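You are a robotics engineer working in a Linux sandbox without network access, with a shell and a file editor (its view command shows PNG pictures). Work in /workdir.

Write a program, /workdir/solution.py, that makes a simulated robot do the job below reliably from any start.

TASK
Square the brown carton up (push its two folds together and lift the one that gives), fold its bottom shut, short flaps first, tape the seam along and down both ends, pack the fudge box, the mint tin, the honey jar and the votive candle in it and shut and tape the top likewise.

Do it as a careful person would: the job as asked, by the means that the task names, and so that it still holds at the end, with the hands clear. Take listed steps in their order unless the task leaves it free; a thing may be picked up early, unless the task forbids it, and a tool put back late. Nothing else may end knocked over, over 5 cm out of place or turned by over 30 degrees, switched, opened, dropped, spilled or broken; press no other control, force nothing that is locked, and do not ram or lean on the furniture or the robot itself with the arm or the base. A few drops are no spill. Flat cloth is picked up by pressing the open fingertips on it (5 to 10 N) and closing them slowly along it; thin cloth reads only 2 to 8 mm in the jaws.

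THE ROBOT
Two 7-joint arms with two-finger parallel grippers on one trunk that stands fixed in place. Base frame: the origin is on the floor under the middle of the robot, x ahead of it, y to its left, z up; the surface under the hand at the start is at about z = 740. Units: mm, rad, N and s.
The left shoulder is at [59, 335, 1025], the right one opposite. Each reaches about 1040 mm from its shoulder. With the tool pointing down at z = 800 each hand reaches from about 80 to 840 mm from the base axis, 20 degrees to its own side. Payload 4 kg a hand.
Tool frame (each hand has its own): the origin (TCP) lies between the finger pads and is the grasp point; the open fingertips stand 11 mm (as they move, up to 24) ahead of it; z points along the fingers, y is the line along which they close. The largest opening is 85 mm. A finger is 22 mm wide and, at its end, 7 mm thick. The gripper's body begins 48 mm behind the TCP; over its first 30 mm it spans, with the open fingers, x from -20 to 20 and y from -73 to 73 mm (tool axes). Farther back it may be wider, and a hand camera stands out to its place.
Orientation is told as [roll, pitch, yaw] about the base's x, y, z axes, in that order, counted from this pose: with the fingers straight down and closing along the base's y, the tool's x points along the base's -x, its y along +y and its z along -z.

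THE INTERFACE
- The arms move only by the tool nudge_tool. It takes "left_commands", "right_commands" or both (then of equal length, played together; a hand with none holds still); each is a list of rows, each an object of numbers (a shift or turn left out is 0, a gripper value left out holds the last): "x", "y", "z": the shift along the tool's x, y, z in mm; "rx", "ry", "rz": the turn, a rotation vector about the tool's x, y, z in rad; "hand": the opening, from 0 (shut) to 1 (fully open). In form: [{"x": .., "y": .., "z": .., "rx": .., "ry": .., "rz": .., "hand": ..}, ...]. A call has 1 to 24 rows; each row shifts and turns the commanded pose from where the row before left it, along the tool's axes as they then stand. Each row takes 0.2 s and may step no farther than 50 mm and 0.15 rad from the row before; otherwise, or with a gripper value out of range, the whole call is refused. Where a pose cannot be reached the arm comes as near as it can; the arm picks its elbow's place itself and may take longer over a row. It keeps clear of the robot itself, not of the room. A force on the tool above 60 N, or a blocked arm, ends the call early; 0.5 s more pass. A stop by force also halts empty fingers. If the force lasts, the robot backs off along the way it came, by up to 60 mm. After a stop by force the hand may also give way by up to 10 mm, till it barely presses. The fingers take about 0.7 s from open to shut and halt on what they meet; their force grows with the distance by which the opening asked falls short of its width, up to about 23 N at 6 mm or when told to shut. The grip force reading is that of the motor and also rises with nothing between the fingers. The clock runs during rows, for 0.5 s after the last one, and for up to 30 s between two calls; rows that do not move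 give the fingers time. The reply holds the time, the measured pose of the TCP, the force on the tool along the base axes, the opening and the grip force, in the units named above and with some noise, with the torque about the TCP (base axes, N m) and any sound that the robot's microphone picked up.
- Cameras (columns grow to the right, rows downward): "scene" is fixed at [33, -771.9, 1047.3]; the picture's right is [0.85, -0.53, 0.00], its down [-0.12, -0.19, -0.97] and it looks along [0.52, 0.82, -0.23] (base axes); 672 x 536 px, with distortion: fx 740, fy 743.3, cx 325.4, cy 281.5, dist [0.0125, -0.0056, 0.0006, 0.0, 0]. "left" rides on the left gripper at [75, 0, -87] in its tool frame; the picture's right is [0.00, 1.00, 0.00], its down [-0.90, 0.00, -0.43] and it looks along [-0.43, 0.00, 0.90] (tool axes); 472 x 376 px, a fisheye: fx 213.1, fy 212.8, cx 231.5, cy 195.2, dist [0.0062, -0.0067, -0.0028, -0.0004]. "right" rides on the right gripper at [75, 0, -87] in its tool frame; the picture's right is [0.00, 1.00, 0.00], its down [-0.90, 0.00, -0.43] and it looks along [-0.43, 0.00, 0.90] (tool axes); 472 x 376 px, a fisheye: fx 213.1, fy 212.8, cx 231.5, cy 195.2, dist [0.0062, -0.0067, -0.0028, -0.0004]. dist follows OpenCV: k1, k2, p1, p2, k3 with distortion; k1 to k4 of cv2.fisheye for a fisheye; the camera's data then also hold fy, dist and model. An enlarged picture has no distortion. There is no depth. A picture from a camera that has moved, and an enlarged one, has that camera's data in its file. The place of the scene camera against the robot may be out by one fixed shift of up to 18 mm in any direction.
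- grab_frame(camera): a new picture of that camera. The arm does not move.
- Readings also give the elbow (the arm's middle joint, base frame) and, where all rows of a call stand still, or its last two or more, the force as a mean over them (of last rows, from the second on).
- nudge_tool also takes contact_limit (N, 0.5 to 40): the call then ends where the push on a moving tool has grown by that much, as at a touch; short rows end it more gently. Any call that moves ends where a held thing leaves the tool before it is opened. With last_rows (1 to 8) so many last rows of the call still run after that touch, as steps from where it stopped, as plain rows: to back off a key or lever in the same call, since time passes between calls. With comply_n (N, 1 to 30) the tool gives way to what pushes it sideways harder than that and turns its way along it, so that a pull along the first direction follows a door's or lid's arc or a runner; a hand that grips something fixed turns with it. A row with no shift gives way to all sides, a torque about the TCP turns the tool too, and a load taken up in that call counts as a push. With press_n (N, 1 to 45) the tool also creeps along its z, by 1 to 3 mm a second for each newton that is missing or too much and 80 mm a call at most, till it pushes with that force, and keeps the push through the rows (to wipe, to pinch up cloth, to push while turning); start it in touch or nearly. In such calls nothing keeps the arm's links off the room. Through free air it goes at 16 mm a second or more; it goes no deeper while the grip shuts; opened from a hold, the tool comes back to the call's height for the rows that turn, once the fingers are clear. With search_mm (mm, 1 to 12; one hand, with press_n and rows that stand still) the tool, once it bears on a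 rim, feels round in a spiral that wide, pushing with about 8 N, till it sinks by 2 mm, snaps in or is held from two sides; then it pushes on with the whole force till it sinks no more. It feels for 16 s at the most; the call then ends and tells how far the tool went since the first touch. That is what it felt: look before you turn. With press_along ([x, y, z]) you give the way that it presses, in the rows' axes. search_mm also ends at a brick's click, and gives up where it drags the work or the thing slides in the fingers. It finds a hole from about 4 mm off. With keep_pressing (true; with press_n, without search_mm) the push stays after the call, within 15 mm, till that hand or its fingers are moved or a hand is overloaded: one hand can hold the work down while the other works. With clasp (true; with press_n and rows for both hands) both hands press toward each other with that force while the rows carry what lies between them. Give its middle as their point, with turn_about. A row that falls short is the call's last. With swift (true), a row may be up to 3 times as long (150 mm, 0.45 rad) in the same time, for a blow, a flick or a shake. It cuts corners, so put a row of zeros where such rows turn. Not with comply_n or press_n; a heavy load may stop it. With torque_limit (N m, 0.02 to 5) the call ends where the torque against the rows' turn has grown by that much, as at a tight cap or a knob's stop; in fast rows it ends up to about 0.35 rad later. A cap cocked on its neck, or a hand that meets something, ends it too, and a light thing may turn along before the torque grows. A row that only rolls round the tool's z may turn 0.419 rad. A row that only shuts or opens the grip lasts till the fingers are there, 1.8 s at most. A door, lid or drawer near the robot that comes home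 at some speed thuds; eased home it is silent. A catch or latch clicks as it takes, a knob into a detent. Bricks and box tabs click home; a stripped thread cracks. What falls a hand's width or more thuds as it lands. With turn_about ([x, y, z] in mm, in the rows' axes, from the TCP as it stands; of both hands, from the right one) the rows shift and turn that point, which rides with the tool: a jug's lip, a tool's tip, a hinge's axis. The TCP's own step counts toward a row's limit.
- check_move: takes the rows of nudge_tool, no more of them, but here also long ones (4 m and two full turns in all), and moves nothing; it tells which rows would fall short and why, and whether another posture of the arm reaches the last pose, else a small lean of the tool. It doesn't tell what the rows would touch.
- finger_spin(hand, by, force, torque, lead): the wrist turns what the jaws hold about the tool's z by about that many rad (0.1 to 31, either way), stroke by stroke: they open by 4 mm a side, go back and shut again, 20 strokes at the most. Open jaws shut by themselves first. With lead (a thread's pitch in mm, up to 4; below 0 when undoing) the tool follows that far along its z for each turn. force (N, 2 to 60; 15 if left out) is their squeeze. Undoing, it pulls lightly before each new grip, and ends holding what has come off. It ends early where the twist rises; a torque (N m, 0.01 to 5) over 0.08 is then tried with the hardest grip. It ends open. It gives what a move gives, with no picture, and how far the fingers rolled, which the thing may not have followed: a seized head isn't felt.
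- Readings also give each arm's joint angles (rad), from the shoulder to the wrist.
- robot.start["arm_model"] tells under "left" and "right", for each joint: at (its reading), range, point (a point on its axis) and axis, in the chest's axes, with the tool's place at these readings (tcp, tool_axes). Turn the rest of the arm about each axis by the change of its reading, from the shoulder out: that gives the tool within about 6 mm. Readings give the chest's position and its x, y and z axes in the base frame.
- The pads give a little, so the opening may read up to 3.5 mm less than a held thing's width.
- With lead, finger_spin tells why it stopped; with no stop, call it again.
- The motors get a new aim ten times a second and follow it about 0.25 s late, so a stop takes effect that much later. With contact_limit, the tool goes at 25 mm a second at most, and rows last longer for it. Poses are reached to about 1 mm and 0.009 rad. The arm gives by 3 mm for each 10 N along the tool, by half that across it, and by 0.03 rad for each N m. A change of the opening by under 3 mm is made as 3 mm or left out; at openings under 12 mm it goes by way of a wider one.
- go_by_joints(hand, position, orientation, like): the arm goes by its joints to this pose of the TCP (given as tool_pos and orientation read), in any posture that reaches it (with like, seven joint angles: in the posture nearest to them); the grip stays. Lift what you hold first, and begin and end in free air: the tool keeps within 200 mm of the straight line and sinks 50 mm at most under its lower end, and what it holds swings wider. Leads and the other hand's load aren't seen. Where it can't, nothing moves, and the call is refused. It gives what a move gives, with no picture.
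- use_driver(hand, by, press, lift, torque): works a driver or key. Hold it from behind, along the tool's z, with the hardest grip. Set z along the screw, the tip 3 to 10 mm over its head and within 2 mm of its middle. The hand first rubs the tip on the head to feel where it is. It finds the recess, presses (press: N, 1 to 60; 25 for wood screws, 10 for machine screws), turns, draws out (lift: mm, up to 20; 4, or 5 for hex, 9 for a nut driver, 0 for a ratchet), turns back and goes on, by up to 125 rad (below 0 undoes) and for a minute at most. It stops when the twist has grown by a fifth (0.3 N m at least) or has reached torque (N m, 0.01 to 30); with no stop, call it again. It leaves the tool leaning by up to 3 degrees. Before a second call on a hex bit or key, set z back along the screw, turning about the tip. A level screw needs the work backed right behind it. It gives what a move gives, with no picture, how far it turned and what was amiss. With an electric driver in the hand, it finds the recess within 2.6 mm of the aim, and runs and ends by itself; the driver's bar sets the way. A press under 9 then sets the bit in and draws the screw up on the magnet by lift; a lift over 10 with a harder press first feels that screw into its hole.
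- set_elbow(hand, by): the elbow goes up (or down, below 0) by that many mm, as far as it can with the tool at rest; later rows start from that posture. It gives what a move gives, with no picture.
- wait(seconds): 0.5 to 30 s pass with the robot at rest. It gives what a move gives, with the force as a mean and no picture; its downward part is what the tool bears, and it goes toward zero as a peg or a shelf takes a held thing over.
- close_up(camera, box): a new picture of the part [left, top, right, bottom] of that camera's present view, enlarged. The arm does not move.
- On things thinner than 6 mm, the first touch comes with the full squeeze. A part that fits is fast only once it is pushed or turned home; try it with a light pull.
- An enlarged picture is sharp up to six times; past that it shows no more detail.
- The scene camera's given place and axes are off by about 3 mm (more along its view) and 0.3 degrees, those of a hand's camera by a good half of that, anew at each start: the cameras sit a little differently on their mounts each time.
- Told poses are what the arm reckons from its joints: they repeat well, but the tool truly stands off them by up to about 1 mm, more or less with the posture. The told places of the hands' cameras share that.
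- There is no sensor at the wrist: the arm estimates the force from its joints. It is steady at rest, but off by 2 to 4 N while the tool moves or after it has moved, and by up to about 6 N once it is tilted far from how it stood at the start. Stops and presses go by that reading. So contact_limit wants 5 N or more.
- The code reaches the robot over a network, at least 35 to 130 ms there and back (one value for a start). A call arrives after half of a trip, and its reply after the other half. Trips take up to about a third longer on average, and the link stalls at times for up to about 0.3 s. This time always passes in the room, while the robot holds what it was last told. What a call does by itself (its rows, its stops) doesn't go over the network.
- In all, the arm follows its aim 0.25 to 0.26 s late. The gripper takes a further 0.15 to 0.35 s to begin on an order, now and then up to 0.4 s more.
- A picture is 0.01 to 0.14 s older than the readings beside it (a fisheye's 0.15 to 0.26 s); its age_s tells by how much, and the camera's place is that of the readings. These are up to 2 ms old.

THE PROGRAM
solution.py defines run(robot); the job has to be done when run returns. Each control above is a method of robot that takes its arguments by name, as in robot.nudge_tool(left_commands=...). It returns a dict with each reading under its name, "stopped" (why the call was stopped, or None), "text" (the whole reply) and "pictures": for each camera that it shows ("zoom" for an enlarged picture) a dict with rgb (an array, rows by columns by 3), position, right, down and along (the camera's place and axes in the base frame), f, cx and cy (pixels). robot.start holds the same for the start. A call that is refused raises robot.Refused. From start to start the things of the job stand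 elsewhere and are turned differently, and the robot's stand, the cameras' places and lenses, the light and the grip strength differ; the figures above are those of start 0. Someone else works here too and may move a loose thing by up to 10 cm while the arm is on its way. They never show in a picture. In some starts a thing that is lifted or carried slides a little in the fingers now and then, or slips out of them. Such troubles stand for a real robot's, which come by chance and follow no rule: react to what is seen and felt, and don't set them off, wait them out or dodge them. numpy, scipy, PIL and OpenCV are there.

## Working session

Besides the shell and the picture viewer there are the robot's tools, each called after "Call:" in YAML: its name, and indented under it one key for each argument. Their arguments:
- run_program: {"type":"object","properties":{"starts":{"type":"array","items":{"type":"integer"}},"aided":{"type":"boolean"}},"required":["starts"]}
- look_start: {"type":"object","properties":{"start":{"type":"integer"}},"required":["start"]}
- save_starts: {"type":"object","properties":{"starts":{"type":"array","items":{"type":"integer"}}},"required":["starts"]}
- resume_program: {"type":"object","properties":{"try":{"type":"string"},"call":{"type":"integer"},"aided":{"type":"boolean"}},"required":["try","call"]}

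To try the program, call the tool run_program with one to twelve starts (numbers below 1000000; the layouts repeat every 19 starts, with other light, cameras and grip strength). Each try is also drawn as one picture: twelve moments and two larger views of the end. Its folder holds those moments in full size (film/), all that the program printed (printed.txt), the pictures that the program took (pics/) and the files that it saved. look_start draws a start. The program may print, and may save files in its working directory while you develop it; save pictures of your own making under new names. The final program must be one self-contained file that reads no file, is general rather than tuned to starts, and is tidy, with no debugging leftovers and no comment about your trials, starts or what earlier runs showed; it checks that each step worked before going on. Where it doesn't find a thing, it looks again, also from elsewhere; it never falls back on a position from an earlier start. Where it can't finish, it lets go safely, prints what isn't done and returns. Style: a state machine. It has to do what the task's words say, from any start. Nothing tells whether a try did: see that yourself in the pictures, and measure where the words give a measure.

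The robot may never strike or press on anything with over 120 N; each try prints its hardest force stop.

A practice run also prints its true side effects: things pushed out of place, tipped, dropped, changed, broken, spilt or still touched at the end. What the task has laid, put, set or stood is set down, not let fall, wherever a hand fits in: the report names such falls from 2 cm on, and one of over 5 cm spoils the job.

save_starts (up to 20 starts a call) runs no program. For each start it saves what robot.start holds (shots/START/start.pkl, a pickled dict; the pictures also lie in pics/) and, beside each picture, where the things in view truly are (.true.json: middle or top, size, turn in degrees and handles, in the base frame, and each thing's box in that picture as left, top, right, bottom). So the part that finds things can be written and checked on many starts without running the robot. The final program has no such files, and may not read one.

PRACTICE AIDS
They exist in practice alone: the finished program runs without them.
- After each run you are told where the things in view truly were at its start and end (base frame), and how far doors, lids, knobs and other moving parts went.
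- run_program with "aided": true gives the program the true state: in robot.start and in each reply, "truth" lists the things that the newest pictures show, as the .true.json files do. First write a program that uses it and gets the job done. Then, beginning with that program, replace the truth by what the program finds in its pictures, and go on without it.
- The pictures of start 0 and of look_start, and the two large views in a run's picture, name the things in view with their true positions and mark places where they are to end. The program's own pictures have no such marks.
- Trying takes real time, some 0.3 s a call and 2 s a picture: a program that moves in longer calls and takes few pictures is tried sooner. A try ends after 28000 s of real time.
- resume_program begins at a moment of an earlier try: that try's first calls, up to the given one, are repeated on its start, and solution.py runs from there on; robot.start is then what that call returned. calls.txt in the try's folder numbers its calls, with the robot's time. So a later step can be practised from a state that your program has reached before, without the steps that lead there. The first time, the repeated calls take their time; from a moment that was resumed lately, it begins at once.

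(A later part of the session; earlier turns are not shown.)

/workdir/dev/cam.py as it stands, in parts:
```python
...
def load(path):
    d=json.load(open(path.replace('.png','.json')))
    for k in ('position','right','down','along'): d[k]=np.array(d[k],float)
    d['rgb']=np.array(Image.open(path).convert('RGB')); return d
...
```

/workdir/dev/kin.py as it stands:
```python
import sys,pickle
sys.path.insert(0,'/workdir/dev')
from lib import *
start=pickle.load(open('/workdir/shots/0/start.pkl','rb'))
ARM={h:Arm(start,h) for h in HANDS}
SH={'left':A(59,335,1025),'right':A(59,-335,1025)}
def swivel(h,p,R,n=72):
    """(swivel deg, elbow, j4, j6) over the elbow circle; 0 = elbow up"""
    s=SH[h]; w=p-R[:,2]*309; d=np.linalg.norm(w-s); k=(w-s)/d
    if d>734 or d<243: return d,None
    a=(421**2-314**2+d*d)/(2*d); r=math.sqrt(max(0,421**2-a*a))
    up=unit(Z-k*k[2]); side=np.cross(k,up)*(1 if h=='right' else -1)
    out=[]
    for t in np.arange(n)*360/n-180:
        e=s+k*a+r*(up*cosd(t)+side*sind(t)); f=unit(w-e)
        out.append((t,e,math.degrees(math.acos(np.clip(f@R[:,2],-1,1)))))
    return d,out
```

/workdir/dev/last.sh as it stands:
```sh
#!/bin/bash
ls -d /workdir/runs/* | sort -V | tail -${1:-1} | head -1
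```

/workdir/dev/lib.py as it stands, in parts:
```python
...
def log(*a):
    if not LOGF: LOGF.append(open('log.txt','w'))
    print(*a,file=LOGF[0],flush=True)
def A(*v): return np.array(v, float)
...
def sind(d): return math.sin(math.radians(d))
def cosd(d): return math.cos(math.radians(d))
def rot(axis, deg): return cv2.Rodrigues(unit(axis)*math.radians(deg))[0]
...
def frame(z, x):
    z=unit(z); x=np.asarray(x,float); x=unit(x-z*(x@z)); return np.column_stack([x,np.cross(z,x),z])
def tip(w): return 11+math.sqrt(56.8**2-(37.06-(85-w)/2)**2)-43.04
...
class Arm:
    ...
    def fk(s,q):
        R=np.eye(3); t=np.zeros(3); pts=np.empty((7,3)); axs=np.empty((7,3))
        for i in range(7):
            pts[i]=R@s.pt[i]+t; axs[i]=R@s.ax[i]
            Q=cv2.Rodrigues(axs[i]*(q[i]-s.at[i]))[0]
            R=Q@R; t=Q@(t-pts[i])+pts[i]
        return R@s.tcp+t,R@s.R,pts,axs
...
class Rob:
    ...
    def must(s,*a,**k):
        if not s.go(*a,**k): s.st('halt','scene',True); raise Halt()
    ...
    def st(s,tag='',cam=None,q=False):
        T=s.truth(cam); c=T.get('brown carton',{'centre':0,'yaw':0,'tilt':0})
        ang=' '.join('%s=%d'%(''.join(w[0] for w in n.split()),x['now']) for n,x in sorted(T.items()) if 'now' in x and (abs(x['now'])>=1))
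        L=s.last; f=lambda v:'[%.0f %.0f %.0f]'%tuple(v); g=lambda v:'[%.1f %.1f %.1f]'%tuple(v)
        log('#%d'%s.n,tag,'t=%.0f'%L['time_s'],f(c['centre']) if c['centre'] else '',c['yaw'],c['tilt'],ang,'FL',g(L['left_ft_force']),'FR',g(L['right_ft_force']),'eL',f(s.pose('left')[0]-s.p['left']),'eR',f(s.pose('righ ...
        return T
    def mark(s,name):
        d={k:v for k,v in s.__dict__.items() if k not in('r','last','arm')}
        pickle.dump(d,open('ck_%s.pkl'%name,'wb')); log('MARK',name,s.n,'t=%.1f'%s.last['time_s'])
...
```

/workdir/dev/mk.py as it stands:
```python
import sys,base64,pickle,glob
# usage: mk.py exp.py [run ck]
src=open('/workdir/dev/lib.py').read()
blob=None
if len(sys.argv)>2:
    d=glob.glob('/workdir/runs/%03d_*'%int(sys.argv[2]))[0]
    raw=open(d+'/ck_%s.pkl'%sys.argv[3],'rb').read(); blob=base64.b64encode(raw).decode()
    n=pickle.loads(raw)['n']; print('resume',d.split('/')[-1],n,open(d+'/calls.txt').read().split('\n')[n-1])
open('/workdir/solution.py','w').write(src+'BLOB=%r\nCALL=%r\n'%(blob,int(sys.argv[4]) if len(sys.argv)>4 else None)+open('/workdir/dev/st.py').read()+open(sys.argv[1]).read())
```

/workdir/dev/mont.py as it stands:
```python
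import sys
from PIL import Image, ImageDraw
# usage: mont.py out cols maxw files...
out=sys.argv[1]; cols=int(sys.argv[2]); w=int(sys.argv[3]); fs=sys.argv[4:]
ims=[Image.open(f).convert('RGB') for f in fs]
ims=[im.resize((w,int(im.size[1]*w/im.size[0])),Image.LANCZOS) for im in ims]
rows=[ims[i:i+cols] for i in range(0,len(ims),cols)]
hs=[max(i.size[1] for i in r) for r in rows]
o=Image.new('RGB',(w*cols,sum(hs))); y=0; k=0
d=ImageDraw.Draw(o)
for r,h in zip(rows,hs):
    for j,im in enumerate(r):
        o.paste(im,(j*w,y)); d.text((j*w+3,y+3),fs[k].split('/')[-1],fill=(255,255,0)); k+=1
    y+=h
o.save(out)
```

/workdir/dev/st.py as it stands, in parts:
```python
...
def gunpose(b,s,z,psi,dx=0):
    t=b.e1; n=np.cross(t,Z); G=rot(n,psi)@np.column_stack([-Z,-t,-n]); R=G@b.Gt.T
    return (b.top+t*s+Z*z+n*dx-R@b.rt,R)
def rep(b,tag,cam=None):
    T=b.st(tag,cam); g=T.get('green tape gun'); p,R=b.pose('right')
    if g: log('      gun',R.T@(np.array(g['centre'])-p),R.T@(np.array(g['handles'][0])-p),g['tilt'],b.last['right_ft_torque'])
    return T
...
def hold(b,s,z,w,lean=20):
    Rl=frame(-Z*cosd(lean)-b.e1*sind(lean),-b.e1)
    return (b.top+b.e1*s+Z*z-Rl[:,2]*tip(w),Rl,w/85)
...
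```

View /workdir/pics/m.png

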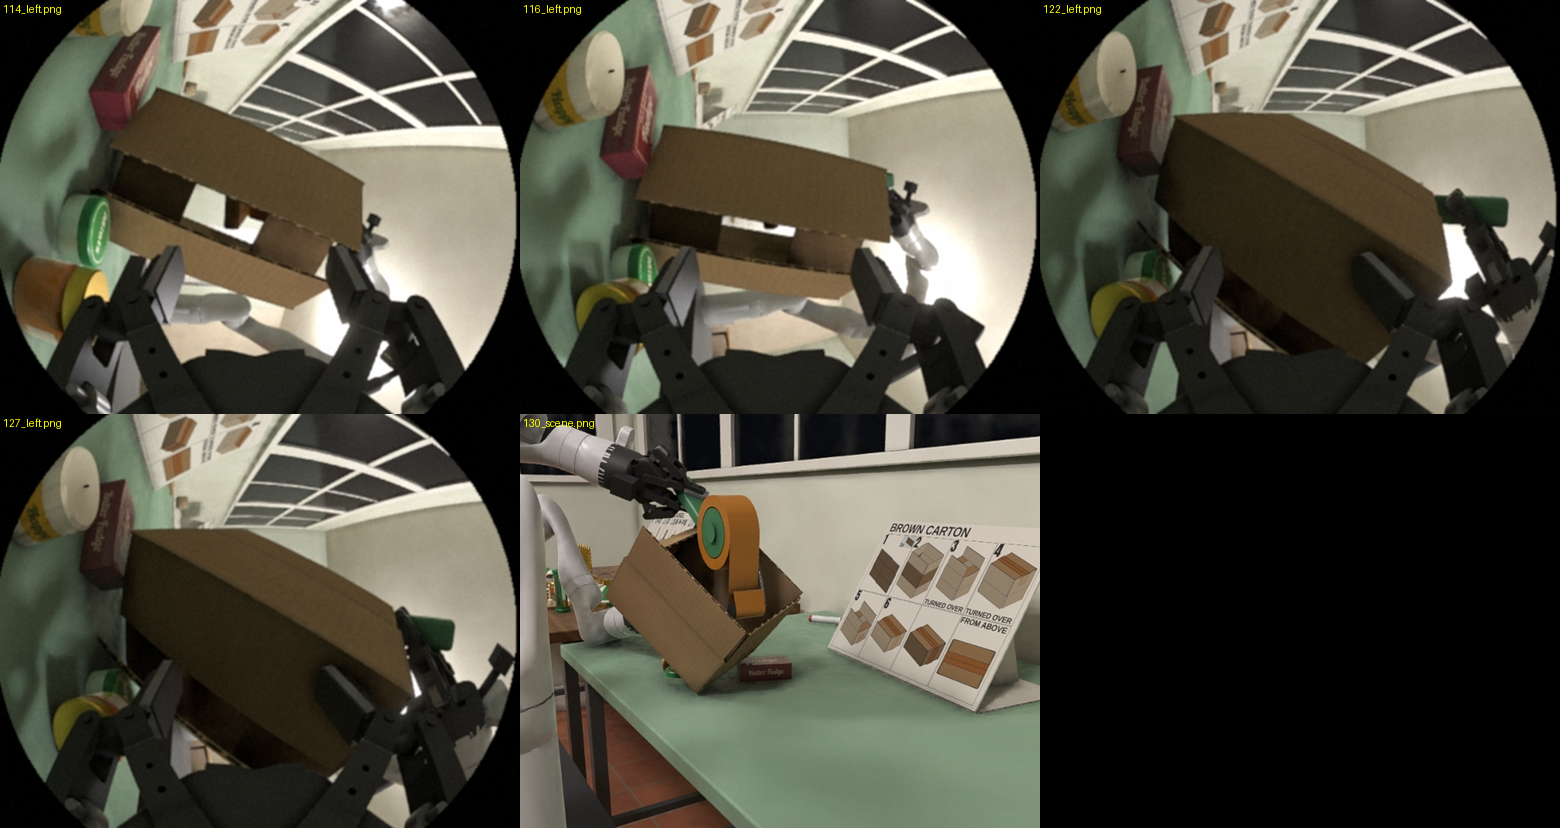

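```bash
cd /workdir; D=$(dev/last.sh); sed -n '80,92p' $D/calls.txt; sed -n '80,90p' runs/039_start0/calls.txt; ls $D/film; python3 - <<'EOF'
import sys; sys.path.insert(0,'/workdir/dev')
from kin import *
d=pickle.load(open('/workdir/runs/039_start0/ck_end.pkl','rb')); print(d['p'],d['R'])
for q in ([-0.58,1.29,-0.71,1.47,-0.69,1.25,1.06],[-0.97,1.64,-0.63,1.94,-0.91,1.07,1.47]):
    p,R,pts,_=ARM['left'].fk(np.array(q)); print(p,R[:,2],R[:,0],pts[3],pts[5])
EOF
cat $D/printed.txt | head; python3 dev/mont.py pics/m.png 4 390 $(ls $D/film/*.png | head -4)
```

```text
80 160.8 s nudge_tool
81 160.8 s grab_frame
82 164.4 s nudge_tool
83 166.5 s nudge_tool
84 166.5 s grab_frame
85 170.5 s nudge_tool
86 170.5 s grab_frame
87 171.8 s nudge_tool
88 171.8 s grab_frame
89 176.7 s nudge_tool
90 178.9 s nudge_tool
91 180.7 s nudge_tool
92 181.9 s nudge_tool
80 160.8 s nudge_tool
81 160.8 s grab_frame
82 162.3 s nudge_tool
83 165.2 s nudge_tool
84 165.3 s grab_frame
85 169.2 s nudge_tool
86 169.3 s grab_frame
87 171.4 s nudge_tool
88 171.5 s grab_frame
89 172.4 s nudge_tool
90 173.2 s nudge_tool
00_126s.png
01_132s.png
02_132s.png
03_143s.png
04_151s.png
05_160s.png
06_160s.png
07_170s.png
08_181s.png
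09_188s.png
10_188s.png
11_188s.png
{'left': array([527.5, 129. , 900. ]), 'right': array([ 435.34, -117.84, 1146.79])} {'left': array([[ 0.94, -0.29, -0.2 ],
       [-0.21, -0.04, -0.98],
       [ 0.27,  0.96, -0.1 ]]), 'right': array([[ 0.71,  0.02,  0.7 ],
       [-0.05, -1.  ,  0.08],
       [ 0.7 , -0.09, -0.71]])}
[527.4  132.23 900.5 ] [-0.19 -0.98 -0.1 ] [ 0.94 -0.21  0.27] [ 392.95  556.85 1145.33] [586.96 434.47 930.38]
[431.32 180.87 851.86] [ 0.21 -0.94  0.25] [ 0.98  0.21 -0.02] [291.47 680.27 999.39] [365.4  473.25 774.68]
```

View /workdir/pics/m.png

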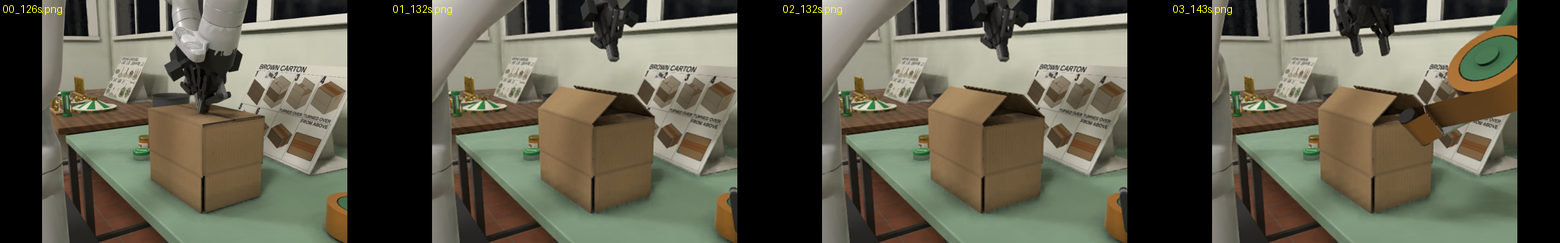

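```bash
cd /workdir; cat > dev/e3.py <<'EOF'
def main(b):
    t=b.e1; n=np.cross(t,Z)
    G=lambda s,z,psi:gunpose(b,s,z,psi)
    b.must(right=[G(-134,-40,70)],step=20); b.must(right=[G(-120,-40,70)],step=5); rep(b,'wall')
    b.must(right=[G(-120,-4,70)],step=8); rep(b,'edge')
    b.must(right=[G(-113.5-7*cosd(a),7*sind(a),psi) for a,psi in ((30,60),(60,45),(90,30))]+[G(-90,6,25),G(-60,6,20)],step=12,ang=0.1); rep(b,'s -60')
    b.must(left=[hold(b,0,25,40),hold(b,50,60,40),(b.top+A(130,260,70),frame(A(-.5,-.85,-.15),A(0,0,1)),1)]); rep(b,'left off','left'); log(b.q('left'),b.last['left_elbow'])
    b.mark('mid')
    b.must(right=[G(0,6,15),G(50,8,10),G(80,9,5)],step=14); rep(b,'s 80'); b.must(right=[G(105,11,-10)],step=14); rep(b,'end','left'); log(b.q('right'),b.last['right_elbow'])
    b.must(right=[G(113,11,-25)],step=14,ang=0.1); rep(b,'e0')
    for a,psi in ((30,-35),(60,-45),(90,-55)):
        b.must(right=[G(113.5+11*sind(a),11*cosd(a),psi)],step=15,ang=0.1); rep(b,'a %d'%a)
    b.st('pic','left'); b.mark('edge')
    for k,z in enumerate((-12,-24,-36,-48)):
        b.must(right=[G(122-3*k,z,-55)],step=6); rep(b,'z %d'%z)
    log(b.q('right'),b.last['right_elbow']); b.st('pic','left'); b.mark('low')
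    for k in range(1,12):
        b.must(right=[G(113+10*k,-48,-55)],step=10); txt=b.last['text']; b.st('out %d'%k,'left' if k==3 else None)
        if 'snap' in txt: break
    b.st('pic','left')
    b.must(right=[G(200,60,-30),G(-100,120,10)]); b.st('pic','left');
    b.must(left=[(b.top+A(30,150,130),frame(A(0,-.8,-.6),A(0,0,1)),1)]); b.st('pic','left')
EOF
python3 dev/mk.py dev/e3.py 39 hold
```

```text
resume 039_start0 75 75 151.1 s grab_frame
```

Call:
resume_program:
  try: "039_start0"
  call: 75
  aided: true

```text
start 0: the program ran to its end; ended at 196 s after 34 calls; force stops 0; side effects: favor gun is still touched; picture: runs/041_start0/film.png
truly, at the start (base frame, mm): brown carton middle [431.0, -118.0, 742.0], turned -86.0 degrees; fudge box middle [534.0, 71.0, 755.0], turned -25.0 degrees; brown carton inside top [386.0, -121.0, 818.0], turned -86.0 degrees; mint tin middle [408.0, 101.0, 752.0], turned 139.0 degrees; honey jar middle [459.0, 184.0, 761.0], turned -97.0 degrees; votive candle middle [539.0, 175.0, 759.0], turned -90.0 degrees; brown carton back top flap middle [530.0, -261.0, 751.0], turned to 0.0 degrees (shut 90.0, open 0.0); brown carton back wall middle [442.0, -268.0, 751.0], turned to 178.0 degrees (shut 90.0, open 0.0); brown carton right top flap middle [529.0, -296.0, 744.0], turned to -0.0 degrees (shut 90.0, open 0.0); brown carton right wall middle [444.0, -303.0, 744.0], turned to 2.0 degrees (shut 90.0, open 0.0); brown carton front top flap middle [519.0, -112.0, 742.0], turned to 0.0 degrees (shut 90.0, open 0.0); brown carton left top flap middle [513.0, -77.0, 748.0], turned to 0.0 degrees (shut 90.0, open 0.0); brown carton left wall middle [428.0, -83.0, 748.0], turned to 2.0 degrees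 (shut 90.0, open 0.0); brown carton back bottom flap middle [353.0, -274.0, 751.0], turned to 0.0 degrees (shut 90.0, open 0.0); brown carton right bottom flap middle [360.0, -309.0, 744.0], turned to -0.0 degrees (shut 90.0, open 0.0); brown carton front bottom flap middle [342.0, -125.0, 742.0], turned to 0.0 degrees (shut 90.0, open 0.0)
truly, at the end (base frame, mm): brown carton middle [361.0, -183.0, 866.0], turned -88.0 degrees; fudge box middle [534.0, 71.0, 755.0], turned -25.0 degrees; brown carton inside top [438.0, -180.0, 911.0], turned -88.0 degrees; mint tin middle [408.0, 101.0, 752.0], turned 139.0 degrees; honey jar middle [459.0, 184.0, 761.0], turned -97.0 degrees; votive candle middle [539.0, 175.0, 759.0], turned -90.0 degrees; green tape gun middle [439.0, -343.0, 1167.0], turned 96.0 degrees; brown carton left bottom flap middle [435.0, -108.0, 913.0], turned to 90.0 degrees (shut 90.0, open 0.0); brown carton left wall middle [434.0, -70.0, 866.0], turned to 88.7 degrees (shut 90.0, open 0.0); brown carton back bottom flap middle [476.0, -182.0, 917.0], turned to 90.3 degrees (shut 90.0, open 0.0); brown carton front bottom flap middle [399.0, -181.0, 917.0], turned to 90.3 degrees (shut 90.0, open 0.0); brown carton back wall middle [515.0, -180.0, 866.0], turned to 91.3 degrees (shut 90.0, open 0.0); brown carton right bottom flap middle [441.0, -255.0, 913.0], turned to 90.5 degrees (shut 90.0, open 0.0); brown carton left top flap middle [434.0, -70.0, 782.0], turned to -0.0 degrees (shut 90.0, open 0.0); brown carton right wall middle [442.0, -293.0, 866.0], turned to 88.7 degrees (shut 90.0, open 0.0); brown carton front top flap middle [362.0, -182.0, 778.0], turned to 0.9 degrees (shut 90.0, open 0.0)
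truly, parts that move: brown carton back top flap turns from 90 (shut) to 0 (open) degrees: 0 at the start, 0 to 1.8 on the way, 1.4 at the end; brown carton back wall turns from 90 (shut) to 0 (open) degrees: 178 at the start, 91.3 to 178 on the way, 91.3 at the end; brown carton right top flap turns from 90 (shut) to 0 (open) degrees: -0 at the start, -0 to -0 on the way, -0 at the end; brown carton right wall turns from 90 (shut) to 0 (open) degrees: 2 at the start, 2 to 88.7 on the way, 88.7 at the end; brown carton front top flap turns from 90 (shut) to 0 (open) degrees: 0 at the start, 0 to 0.9 on the way, 0.9 at the end; brown carton left top flap turns from 90 (shut) to 0 (open) degrees: 0 at the start, 0 to 0 on the way, -0 at the end; brown carton left wall turns from 90 (shut) to 0 (open) degrees: 2 at the start, 2 to 88.7 on the way, 88.7 at the end; brown carton back bottom flap turns from 90 (shut) to 0 (open) degrees: 0 at the start, 0 to 90.3 on the way, 90.3 at the end
```

```bash
cd /workdir; D=$(dev/last.sh); cat $D/log.txt | grep -v '  gun' | sed 's/ bw=[0-9]*//; s/ [lr][wb]=[0-9]*//g; s/FL.*FR/FR/; s/eL.*eR/eR/' | cut -c1-200; python3 dev/mont.py pics/m.png 3 520 $(ls $D/pics/*.png | tail -6)
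```

```text
   TXT heard: rip
#77 wall t=153 [362 -171 866] -89.0 90 bb=90 fb=90 FR [5.5 -12.2 -1.9] eR [-1 -6 1] g 26/1 22/22
   TXT heard: rip
#78 edge t=155 [362 -171 866] -89.0 90 bb=90 fb=90 FR [4.8 -9.3 -6.5] eR [-1 -5 -0] g 26/1 22/23
   TXT heard: rip, rip
   TXT heard: rip
#80 s -60 t=161 [362 -171 866] -89.0 90 bb=90 fb=90 FR [2.4 -1.9 1.7] eR [-1 1 2] g 26/1 22/23
#82 left off t=164 [362 -171 866] -89.0 90 bb=90 bt=1 fb=90 FR [2.9 -1.9 1.5] eR [-1 1 2] g 85/0 22/23
[-0.35  1.38 -1.05  0.89 -0.32  1.64  1.85] [444.0, 480.0, 1111.0]
MARK mid 82 t=163.9
   TXT heard: rip, rip, rip
#83 s 80 t=168 [362 -171 866] -89.0 90 bb=90 bt=1 fb=90 FR [4.0 -0.4 1.2] eR [-1 2 2] g 85/0 22/23
   TXT heard: rip
#85 end t=171 [361 -171 866] -89.0 90 bb=90 bt=1 fb=90 FR [3.9 -3.2 -0.1] eR [-1 0 1] g 85/0 22/23
[-1.   -0.62 -1.33  1.68 -0.19  0.92 -0.35] [-83.0, -125.9, 1364.2]
#86 e0 t=174 [361 -171 866] -89.0 90 bb=90 bt=1 fb=90 FR [3.5 -0.2 -4.0] eR [-1 1 -1] g 85/0 22/23
#87 a 30 t=176 [361 -171 866] -89.0 90 bb=90 bt=1 fb=90 FR [2.4 0.5 -3.9] eR [-1 2 1] g 85/0 22/23
#88 a 60 t=178 [361 -171 866] -89.0 90 bb=90 bt=1 fb=90 FR [4.1 1.3 -3.8] eR [-1 1 1] g 85/0 22/22
#89 a 90 t=179 [361 -171 866] -89.0 90 bb=90 bt=1 fb=90 FR [5.1 2.2 -2.6] eR [-1 1 0] g 85/0 22/23
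#90 pic t=179 [361 -171 866] -89.0 90 bb=90 bt=1 fb=90 FR [5.1 2.2 -2.6] eR [-1 1 0] g 85/0 22/23
MARK edge 90 t=178.8
#91 z -12 t=180 [361 -174 866] -88.0 90 bb=90 bt=1 fb=90 FR [2.3 1.6 -1.1] eR [-1 1 1] g 85/0 22/22
#92 z -24 t=181 [361 -176 866] -88.0 90 bb=90 bt=1 fb=90 FR [4.4 1.4 -3.1] eR [-1 2 1] g 85/0 22/23
#93 z -36 t=182 [361 -179 866] -88.0 90 bb=90 bt=1 fb=90 FR [5.2 2.2 -0.4] eR [-1 2 1] g 85/0 22/22
#94 z -48 t=183 [361 -183 866] -88.0 90 bb=90 bt=1 fb=90 FR [3.7 1.6 -3.4] eR [-1 2 1] g 85/0 22/23
[-1.59 -1.01 -2.5   1.    0.59  1.54 -0.76] [48.9, 28.0, 1246.0]
#95 pic t=183 [361 -183 866] -88.0 90 bb=90 bt=1 fb=90 FR [3.7 1.6 -3.4] eR [-1 2 1] g 85/0 22/23
MARK low 95 t=183.4
#96 out 1 t=184 [361 -183 866] -88.0 90 bb=90 bt=1 fb=90 FR [5.5 0.7 -5.0] eR [-1 1 0] g 85/0 22/23
#97 out 2 t=185 [361 -183 866] -88.0 90 bb=90 bt=1 fb=90 FR [5.5 1.3 -2.5] eR [-1 1 -0] g 85/0 22/23
#99 out 3 t=186 [361 -183 866] -88.0 90 bb=90 bt=1 fb=90 FR [4.1 0.1 -3.6] eR [-1 1 1] g 85/0 22/23
#100 out 4 t=187 [361 -183 866] -88.0 90 bb=90 bt=1 fb=90 FR [4.9 0.0 -2.8] eR [-1 1 1] g 85/0 22/23
#101 out 5 t=188 [361 -183 866] -88.0 90 bb=90 bt=1 fb=90 FR [4.6 0.9 -3.0] eR [-0 1 1] g 85/0 22/23
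#102 out 6 t=188 [361 -183 866] -88.0 90 bb=90 bt=1 fb=90 FR [4.9 1.9 -1.8] eR [-1 2 1] g 85/0 22/23
#103 out 7 t=189 [361 -183 866] -88.0 90 bb=90 bt=1 fb=90 FR [5.4 0.6 -2.4] eR [-1 1 1] g 85/0 22/24
   TXT heard: snap
#104 out 8 t=190 [361 -183 866] -88.0 90 bb=90 bt=1 fb=90 FR [4.9 0.6 -2.0] eR [-1 2 1] g 85/0 22/23
#105 pic t=190 [361 -183 866] -88.0 90 bb=90 bt=1 fb=90 FR [4.9 0.6 -2.0] eR [-1 2 1] g 85/0 22/23
#107 pic t=194 [361 -183 866] -88.0 90 bb=90 bt=1 fb=90 FR [3.4 -1.5 -4.5] eR [-1 0 1] g 85/0 22/22
#109 pic t=196 [361 -183 866] -88.0 90 bb=90 fb=90 FR [3.1 0.3 -4.0] eR [-1 1 1] g 85/0 22/23
```

View /workdir/pics/m.png

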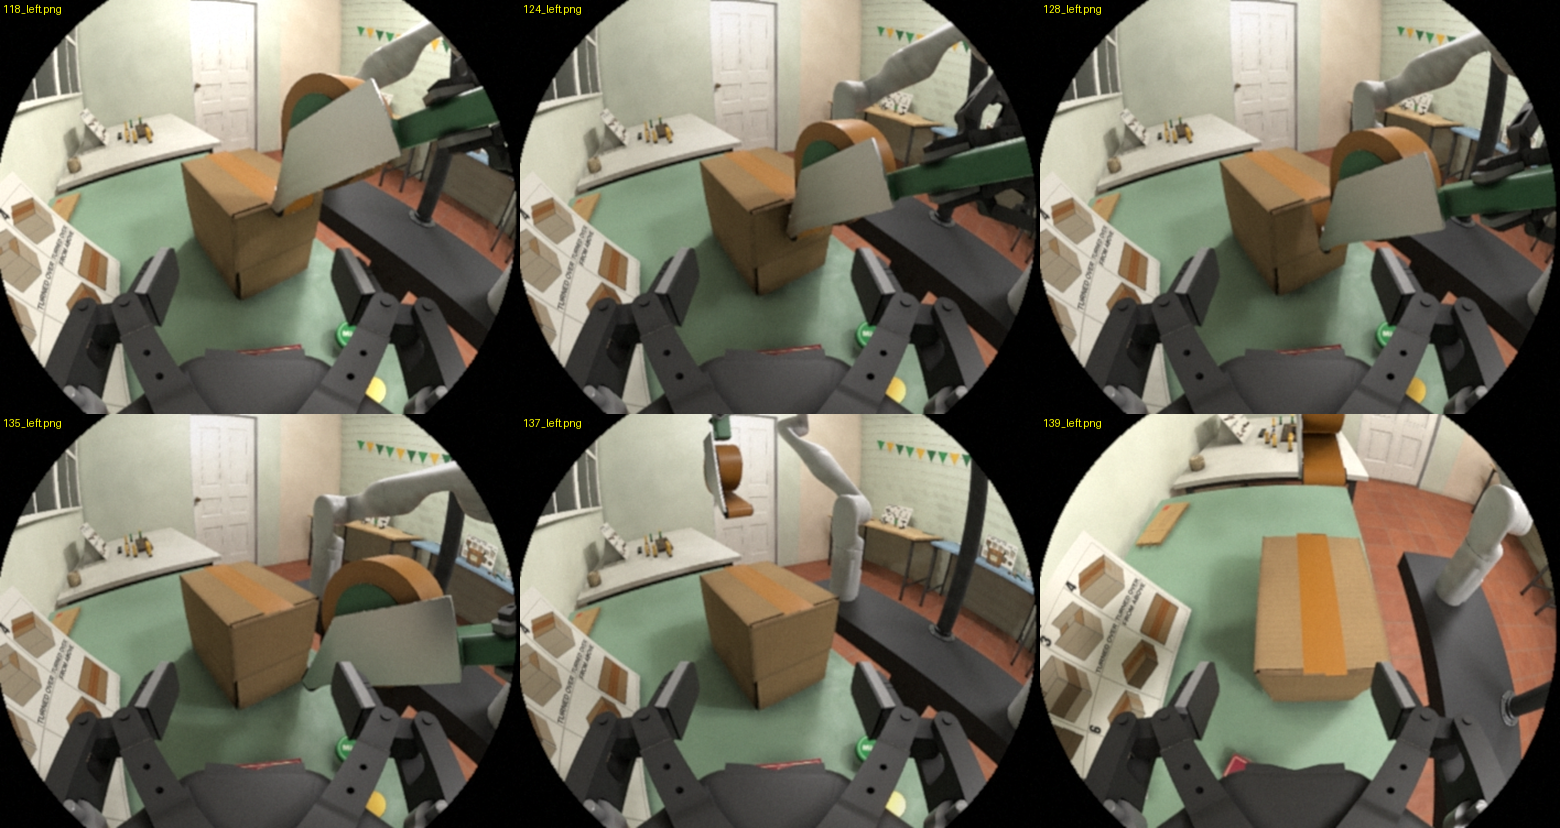

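```bash
cd /workdir; cat > /tmp/k3.py <<'EOF'
import sys; sys.path.insert(0,'/workdir/dev')
from kin import *
class B: pass
b=B()
u=A(-cosd(45.4),0,sind(45.4)); b.Gt=np.column_stack([u,Y,np.cross(u,Y)]); b.rt=A(-157.4,-32.5,160.5)
def gunpose(b,s,z,psi,dx=0):
    t=b.e1; n=np.cross(t,Z); G=rot(n,psi)@np.column_stack([-Z,-t,-n]); R=G@b.Gt.T
    return (b.top+t*s+Z*z+n*dx-R@b.rt,R)
def seg(a,c,r,n=9): return [(*(a+(c-a)*k),r) for k in np.linspace(0,1,n)]
def armballs(h,e,p,R):
    w=p-R[:,2]*309
    return seg(SH[h],e,48)+seg(e,w,45)+seg(w,p-R[:,2]*90,45,7)+seg(p-R[:,2]*55,p+R[:,2]*12,16,4)+[(*(p+R@A(80,0,-90)),25),(*(p+R@A(-45,0,-110)),20),(*(p+R@A(0,35,-45)),22),(*(p+R@A(0,-35,-45)),22),(*(p+R@A(62,0,-190)),35)]
def gunballs(p,R):
    G=R@b.Gt; r=p+R@b.rt; P=lambda uu,ww:r+G@A(uu-141,ww+50,0)
    return seg(P(141,-50),P(-25,-17),30,8)+seg(P(-25,-17),P(-153,-17),20,5)+[(*P(36+25*cosd(a),9.5+25*sind(a)),32) for a in range(0,360,60)]
for top in ((441,-167),(400,-250),(520,-250),(380,-120),(500,-100),(440,-330)):
  for al in (80,90,100):
    b.top=A(*top,920); b.e1=t=A(cosd(al),sind(al),0); n=np.cross(t,Z); balls=[]; bad=0
    for s,z,psi in ((90,12,-5),(113,12,-25),(126,0,-42),(126,-45,-42),(190,-20,-35)):
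        p,R=gunpose(b,s,z,psi); d,o=swivel('right',p,R,24)
        if not o: bad=d; break
        for tt,e,j6 in o:
            if tt in(-45,0): balls+=armballs('right',e,p,R)
        balls+=gunballs(p,R)
    if bad: print(top,al,'right out',bad); continue
    balls=np.array(balls); res={}
    for side in (1,-1):
      best=(-999,)
      for s in (40,70,95):
        for az in range(0,91,15):
          for el in (20,30,45,60):
            back=(t*cosd(az)+side*n*sind(az))*cosd(el)+Z*sind(el)
            R=frame(-back,side*n+Z); p=b.top+t*s+n*side*62+back*24
            d,o=swivel('left',p,R,24)
            if not o or d>715: continue
            for tt,e,j6 in o:
                if j6>108 or e[2]<860 or not -50<tt<140: continue
                L=np.array(armballs('left',e,p,R))
                c=(np.linalg.norm(L[:,None,:3]-balls[None,:,:3],axis=2)-L[:,None,3]-balls[None,:,3])
                cc=min(c[:25].min(),c[25:].min()+45)
                if cc>best[0]: best=(round(cc),s,az,el,tt,round(j6),round(d))
      res[side]=best
    print(top,al,'far',res[1],'near',res[-1])
EOF
python3 /tmp/k3.py
```

```text
(441, -167) 80 far (41, 95, 30, 20, np.float64(135.0), 102, 685) near (63, 40, 45, 20, np.float64(105.0), 100, 246)
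(441, -167) 90 far (63, 40, 45, 20, np.float64(75.0), 96, 708) near (40, 40, 30, 20, np.float64(105.0), 91, 252)
(441, -167) 100 far (73, 40, 60, 30, np.float64(120.0), 108, 712) near (44, 95, 75, 20, np.float64(-45.0), 28, 392)
(400, -250) 80 far (41, 95, 30, 20, np.float64(135.0), 94, 673) near (63, 40, 45, 20, np.float64(105.0), 105, 299)
(400, -250) 90 far (63, 40, 45, 20, np.float64(45.0), 89, 703) near (63, 95, 75, 20, np.float64(-45.0), 25, 410)
(400, -250) 100 far (73, 40, 60, 30, np.float64(45.0), 94, 711) near (64, 95, 60, 20, np.float64(-45.0), 23, 396)
(520, -250) 80 far (17, 95, 15, 20, np.float64(15.0), 86, 706) near (80, 40, 60, 20, np.float64(105.0), 103, 373)
(520, -250) 90 far (41, 95, 30, 20, np.float64(135.0), 95, 714) near (63, 40, 45, 20, np.float64(105.0), 97, 369)
(520, -250) 100 far (43, 95, 45, 45, np.float64(135.0), 104, 714) near (41, 95, 30, 20, np.float64(120.0), 98, 320)
(380, -120) 80 right out 735.4557710579724
(380, -120) 90 far (72, 95, 60, 20, np.float64(90.0), 107, 685) near (65, 95, 75, 20, np.float64(-45.0), 25, 282)
(380, -120) 100 far (80, 40, 60, 20, np.float64(75.0), 87, 648) near (62, 95, 60, 20, np.float64(-45.0), 26, 270)
(500, -100) 80 right out 769.8406316120391
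(500, -100) 90 right out 737.267009512836
(500, -100) 100 far (63, 40, 45, 20, np.float64(60.0), 89, 687) near (14, 70, 15, 20, np.float64(120.0), 72, 253)
(440, -330) 80 far (17, 95, 15, 20, np.float64(15.0), 72, 662) near (63, 40, 45, 20, np.float64(105.0), 91, 388)
(440, -330) 90 far (41, 95, 30, 20, np.float64(135.0), 82, 670) near (63, 40, 45, 20, np.float64(105.0), 104, 415)
(440, -330) 100 far (63, 40, 45, 20, np.float64(0.0), 89, 712) near (65, 95, 60, 20, np.float64(-45.0), 23, 475)
```

```bash
cd /workdir; cat > dev/layouts.py <<'EOF'
import json,glob,numpy as np
def things(k):
    T={}
    for f in glob.glob('/workdir/shots/%d/pics/*.true.json'%k):
        d=json.load(open(f)); d=d['things'] if isinstance(d,dict) else d
        for x in d: T[x['name']]=x
    return T
if __name__=='__main__':
    import cv2
    W=[]
    for k in range(19):
        T=things(k); im=np.full((330,390,3),255,np.uint8); sc=0.25
        P=lambda p:(int(195-(p[1]+100)*sc),int(320-p[0]*sc))
        def box(c,L,Wd,yaw,col):
            a=np.radians(yaw); e=np.array([np.cos(a),np.sin(a)]); f=np.array([-e[1],e[0]]); c=np.array(c[:2])
            cv2.polylines(im,[np.array([P(c+e*L/2*i+f*Wd/2*j) for i,j in((1,1),(1,-1),(-1,-1),(-1,1))])],True,col,1)
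        for n,x in T.items():
            if n=='brown carton':
                a=np.radians(x['yaw']); box(np.array(x['centre'][:2])+75*np.array([np.cos(a),np.sin(a)]),370,251,x['yaw'],(0,80,160))
                cv2.line(im,P((x['centre'][0]-180,600)),P((x['centre'][0]-180,-800)),(200,200,200),1)
            elif 'brown carton' not in n and 'size' in x:
                box(x['centre'],x['size'][0],x['size'][1],x['yaw'],(0,140,0) if 'gun' in n else (200,0,0) if 'leaf' in n else (0,0,200) if n.split()[0] in('fudge','mint','honey','votive') else (0,0,0))
        box((430,-170),157,227,0,(255,0,255))
        for y in(335,-335): cv2.circle(im,P((59,y)),10,(0,0,0),1)
        cv2.putText(im,str(k),(5,20),0,.6,(0,0,0)); W.append(im[60:])
        cv2.putText(W[-1],str(k),(5,20),0,.6,(0,0,0))
        print(k,{n.replace('brown ','').replace('green tape ',''):(x['centre'][:2],x['yaw']) for n,x in T.items() if n in('brown carton','green tape gun','leaflet')})
    W.append(W[0]*0+255)
    cv2.imwrite('/workdir/pics/m.png',np.vstack([np.hstack(W[i:i+4]) for i in range(0,20,4)]))
EOF
python3 dev/layouts.py | sed 's/\.0//g'
```

```text
0 {'carton': ([431, -118], -86)}
1 {'carton': ([387, -66], -114)}
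2 {'carton': ([543, -250], -78), 'gun': ([466, -649], -3)}
3 {'carton': ([392, -99], -86), 'gun': ([556, -506], 3), 'leaflet': ([817, -114], -91)}
4 {'carton': ([374, -35], -92), 'leaflet': ([671, -88], -92), 'gun': ([415, -397], -4)}
5 {'carton': ([417, -267], -86), 'gun': ([454, -636], 5), 'leaflet': ([748, -205], -80)}
6 {'carton': ([435, -125], -90), 'leaflet': ([779, -200], -90), 'gun': ([439, -541], 10)}
7 {'carton': ([502, -146], -113), 'leaflet': ([854, -205], -88)}
8 {'carton': ([385, -75], -90), 'leaflet': ([729, -150], -90)}
9 {'carton': ([566, 84], -95)}
10 {'carton': ([494, -64], -96), 'gun': ([573, -411], -6)}
11 {'carton': ([345, -185], -77), 'gun': ([391, -519], -16), 'leaflet': ([720, -260], -90)}
12 {'carton': ([538, -159], -90)}
13 {'carton': ([344, -186], -71), 'gun': ([430, -526], 24), 'leaflet': ([721, -124], -98)}
14 {'carton': ([324, -94], -72), 'leaflet': ([670, -221], -87)}
15 {'carton': ([485, -156], -80), 'gun': ([425, -534], 15), 'leaflet': ([798, -253], -75)}
16 {'carton': ([445, -203], -88), 'leaflet': ([706, -240], -90), 'gun': ([464, -574], -1)}
17 {'carton': ([444, -214], -93), 'gun': ([446, -563], 19), 'leaflet': ([766, -133], -71)}
18 {'carton': ([426, -175], -100), 'gun': ([389, -541], 10), 'leaflet': ([729, -200], -90)}
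```

View /workdir/pics/m.png

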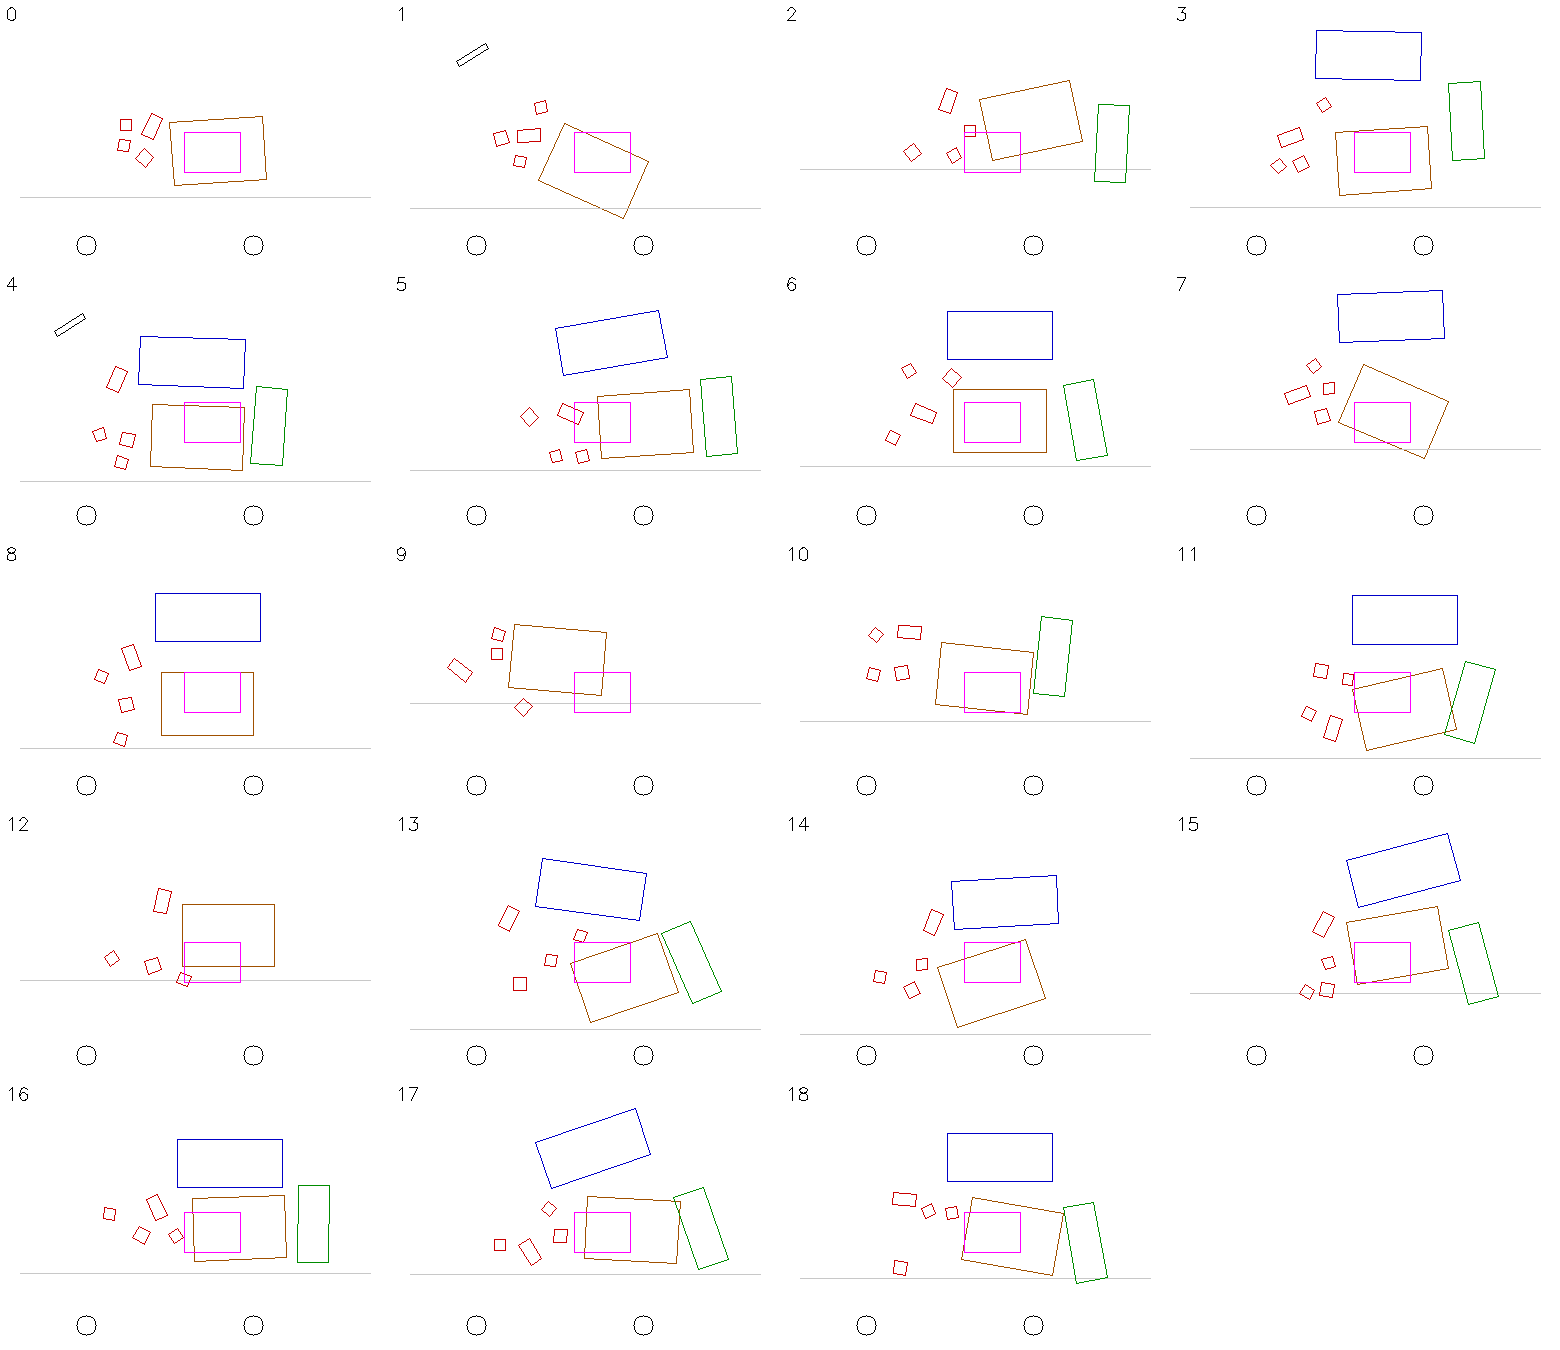

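```bash
cd /workdir; cat > dev/e3.py <<'EOF'
def main(b):
    t=b.e1; n=np.cross(t,Z)
    G=lambda s,z,psi:gunpose(b,s,z,psi)
    az,el=45,33; back=(t*cosd(az)+n*sind(az))*cosd(el)+Z*sind(el); R=frame(-back,Z)
    Lp=lambda z:(b.top+t*55+n*55+back*tip(0)+Z*z+R[:,0]*10,R,0)
    b.must(left=[Lp(60),Lp(10)]); b.must(left=[Lp(-8)],step=6); b.st('brace','scene'); log(b.q('left'),b.last['left_elbow'])
    b.must(right=[G(0,6,15),G(50,7,10),G(80,8,5),G(105,9,-10)],step=14); rep(b,'end'); log(b.q('right'),b.last['right_elbow'])
    b.must(right=[G(113,10,-25)]+[G(113.5+12*sind(a),12*cosd(a),psi) for a,psi in ((30,-35),(60,-42),(90,-48))],step=15,ang=0.1); rep(b,'a90','left')
    b.mark('edge')
    for s in (127,125,123,121,119):
        b.must(right=[G(s,-12,-48)],step=6); rep(b,'s %d'%s)
    for z in (-24,-36,-48):
        b.must(right=[G(119,z,-48)],step=6); rep(b,'z %d'%z)
    log(b.q('right'),b.last['right_elbow']); b.st('pic','scene'); b.mark('low')
    for psi in (-40,-33,-26):
        b.must(right=[G(126,-48,psi)],step=10); txt=b.last['text']; b.st('psi %d'%psi)
    for k in range(1,10):
        b.must(right=[G(126+10*k,-48,-26)],step=10); txt=b.last['text']; b.st('out %d'%k)
        if 'snap' in txt: break
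    b.must(right=[G(200,60,-20),G(-100,120,10)]); b.must(left=[Lp(40)])
    b.must(left=[(b.top+A(30,220,60),frame(A(0,-.95,-.2),A(0,0,1)),1)]); b.st('pic','left'); b.st('pic','scene'); b.mark('taped')
EOF
python3 dev/mk.py dev/e3.py 41 mid
```

```text
resume 041_start0 82 82 163.9 s grab_frame
```

Call:
resume_program:
  try: "041_start0"
  call: 82
  aided: true

```text
start 0: the program ran to its end; ended at 203 s after 32 calls; force stops 0; side effects: favor gun is still touched; picture: runs/042_start0/film.png
truly, at the start (base frame, mm): brown carton middle [431.0, -118.0, 742.0], turned -86.0 degrees; fudge box middle [534.0, 71.0, 755.0], turned -25.0 degrees; brown carton inside top [386.0, -121.0, 818.0], turned -86.0 degrees; mint tin middle [408.0, 101.0, 752.0], turned 139.0 degrees; honey jar middle [459.0, 184.0, 761.0], turned -97.0 degrees; votive candle middle [539.0, 175.0, 759.0], turned -90.0 degrees; brown carton back top flap middle [530.0, -261.0, 751.0], turned to 0.0 degrees (shut 90.0, open 0.0); brown carton back wall middle [442.0, -268.0, 751.0], turned to 178.0 degrees (shut 90.0, open 0.0); brown carton right top flap middle [529.0, -296.0, 744.0], turned to -0.0 degrees (shut 90.0, open 0.0); brown carton right wall middle [444.0, -303.0, 744.0], turned to 2.0 degrees (shut 90.0, open 0.0); brown carton front top flap middle [519.0, -112.0, 742.0], turned to 0.0 degrees (shut 90.0, open 0.0); brown carton left top flap middle [513.0, -77.0, 748.0], turned to 0.0 degrees (shut 90.0, open 0.0); brown carton left wall middle [428.0, -83.0, 748.0], turned to 2.0 degrees (shut 90.0, open 0.0); brown carton back bottom flap middle [353.0, -274.0, 751.0], turned to 0.0 degrees (shut 90.0, open 0.0); brown carton right bottom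 flap middle [360.0, -309.0, 744.0], turned to -0.0 degrees (shut 90.0, open 0.0); brown carton front bottom flap middle [342.0, -125.0, 742.0], turned to 0.0 degrees (shut 90.0, open 0.0)
truly, at the end (base frame, mm): brown carton middle [363.0, -174.0, 866.0], turned -88.0 degrees; fudge box middle [534.0, 71.0, 755.0], turned -25.0 degrees; brown carton inside top [439.0, -171.0, 911.0], turned -88.0 degrees; mint tin middle [408.0, 101.0, 752.0], turned 139.0 degrees; honey jar middle [459.0, 184.0, 761.0], turned -97.0 degrees; votive candle middle [539.0, 175.0, 759.0], turned -90.0 degrees; green tape gun middle [440.0, -341.0, 1166.0], turned 94.0 degrees; brown carton left wall middle [435.0, -61.0, 866.0], turned to 88.7 degrees (shut 90.0, open 0.0); brown carton left bottom flap middle [436.0, -99.0, 913.0], turned to 90.0 degrees (shut 90.0, open 0.0); brown carton left top flap middle [435.0, -61.0, 782.0], turned to -0.0 degrees (shut 90.0, open 0.0); brown carton back bottom flap middle [478.0, -173.0, 917.0], turned to 90.3 degrees (shut 90.0, open 0.0); brown carton front bottom flap middle [401.0, -173.0, 917.0], turned to 90.2 degrees (shut 90.0, open 0.0); brown carton back wall middle [516.0, -171.0, 866.0], turned to 91.3 degrees (shut 90.0, open 0.0); brown carton back top flap middle [515.0, -171.0, 778.0], turned to 1.5 degrees (shut 90.0, open 0.0); brown carton right bottom flap middle [443.0, -246.0, 913.0], turned to 90.6 degrees (shut 90.0, open 0.0); brown carton front top flap middle [363.0, -174.0, 778.0], turned to 0.8 degrees (shut 90.0, open 0.0)
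truly, parts that move: brown carton back top flap turns from 90 (shut) to 0 (open) degrees: 0 at the start, 0 to 1.7 on the way, 1.5 at the end; brown carton back wall turns from 90 (shut) to 0 (open) degrees: 178 at the start, 91.3 to 178 on the way, 91.3 at the end; brown carton right top flap turns from 90 (shut) to 0 (open) degrees: -0 at the start, -0 to -0 on the way, -0 at the end; brown carton right wall turns from 90 (shut) to 0 (open) degrees: 2 at the start, 2 to 88.7 on the way, 88.7 at the end; brown carton front top flap turns from 90 (shut) to 0 (open) degrees: 0 at the start, 0 to 0.8 on the way, 0.8 at the end; brown carton left top flap turns from 90 (shut) to 0 (open) degrees: 0 at the start, 0 to 0 on the way, -0 at the end; brown carton left wall turns from 90 (shut) to 0 (open) degrees: 2 at the start, 2 to 88.7 on the way, 88.7 at the end; brown carton back bottom flap turns from 90 (shut) to 0 (open) degrees: 0 at the start, 0 to 90.3 on the way, 90.3 at the end
```

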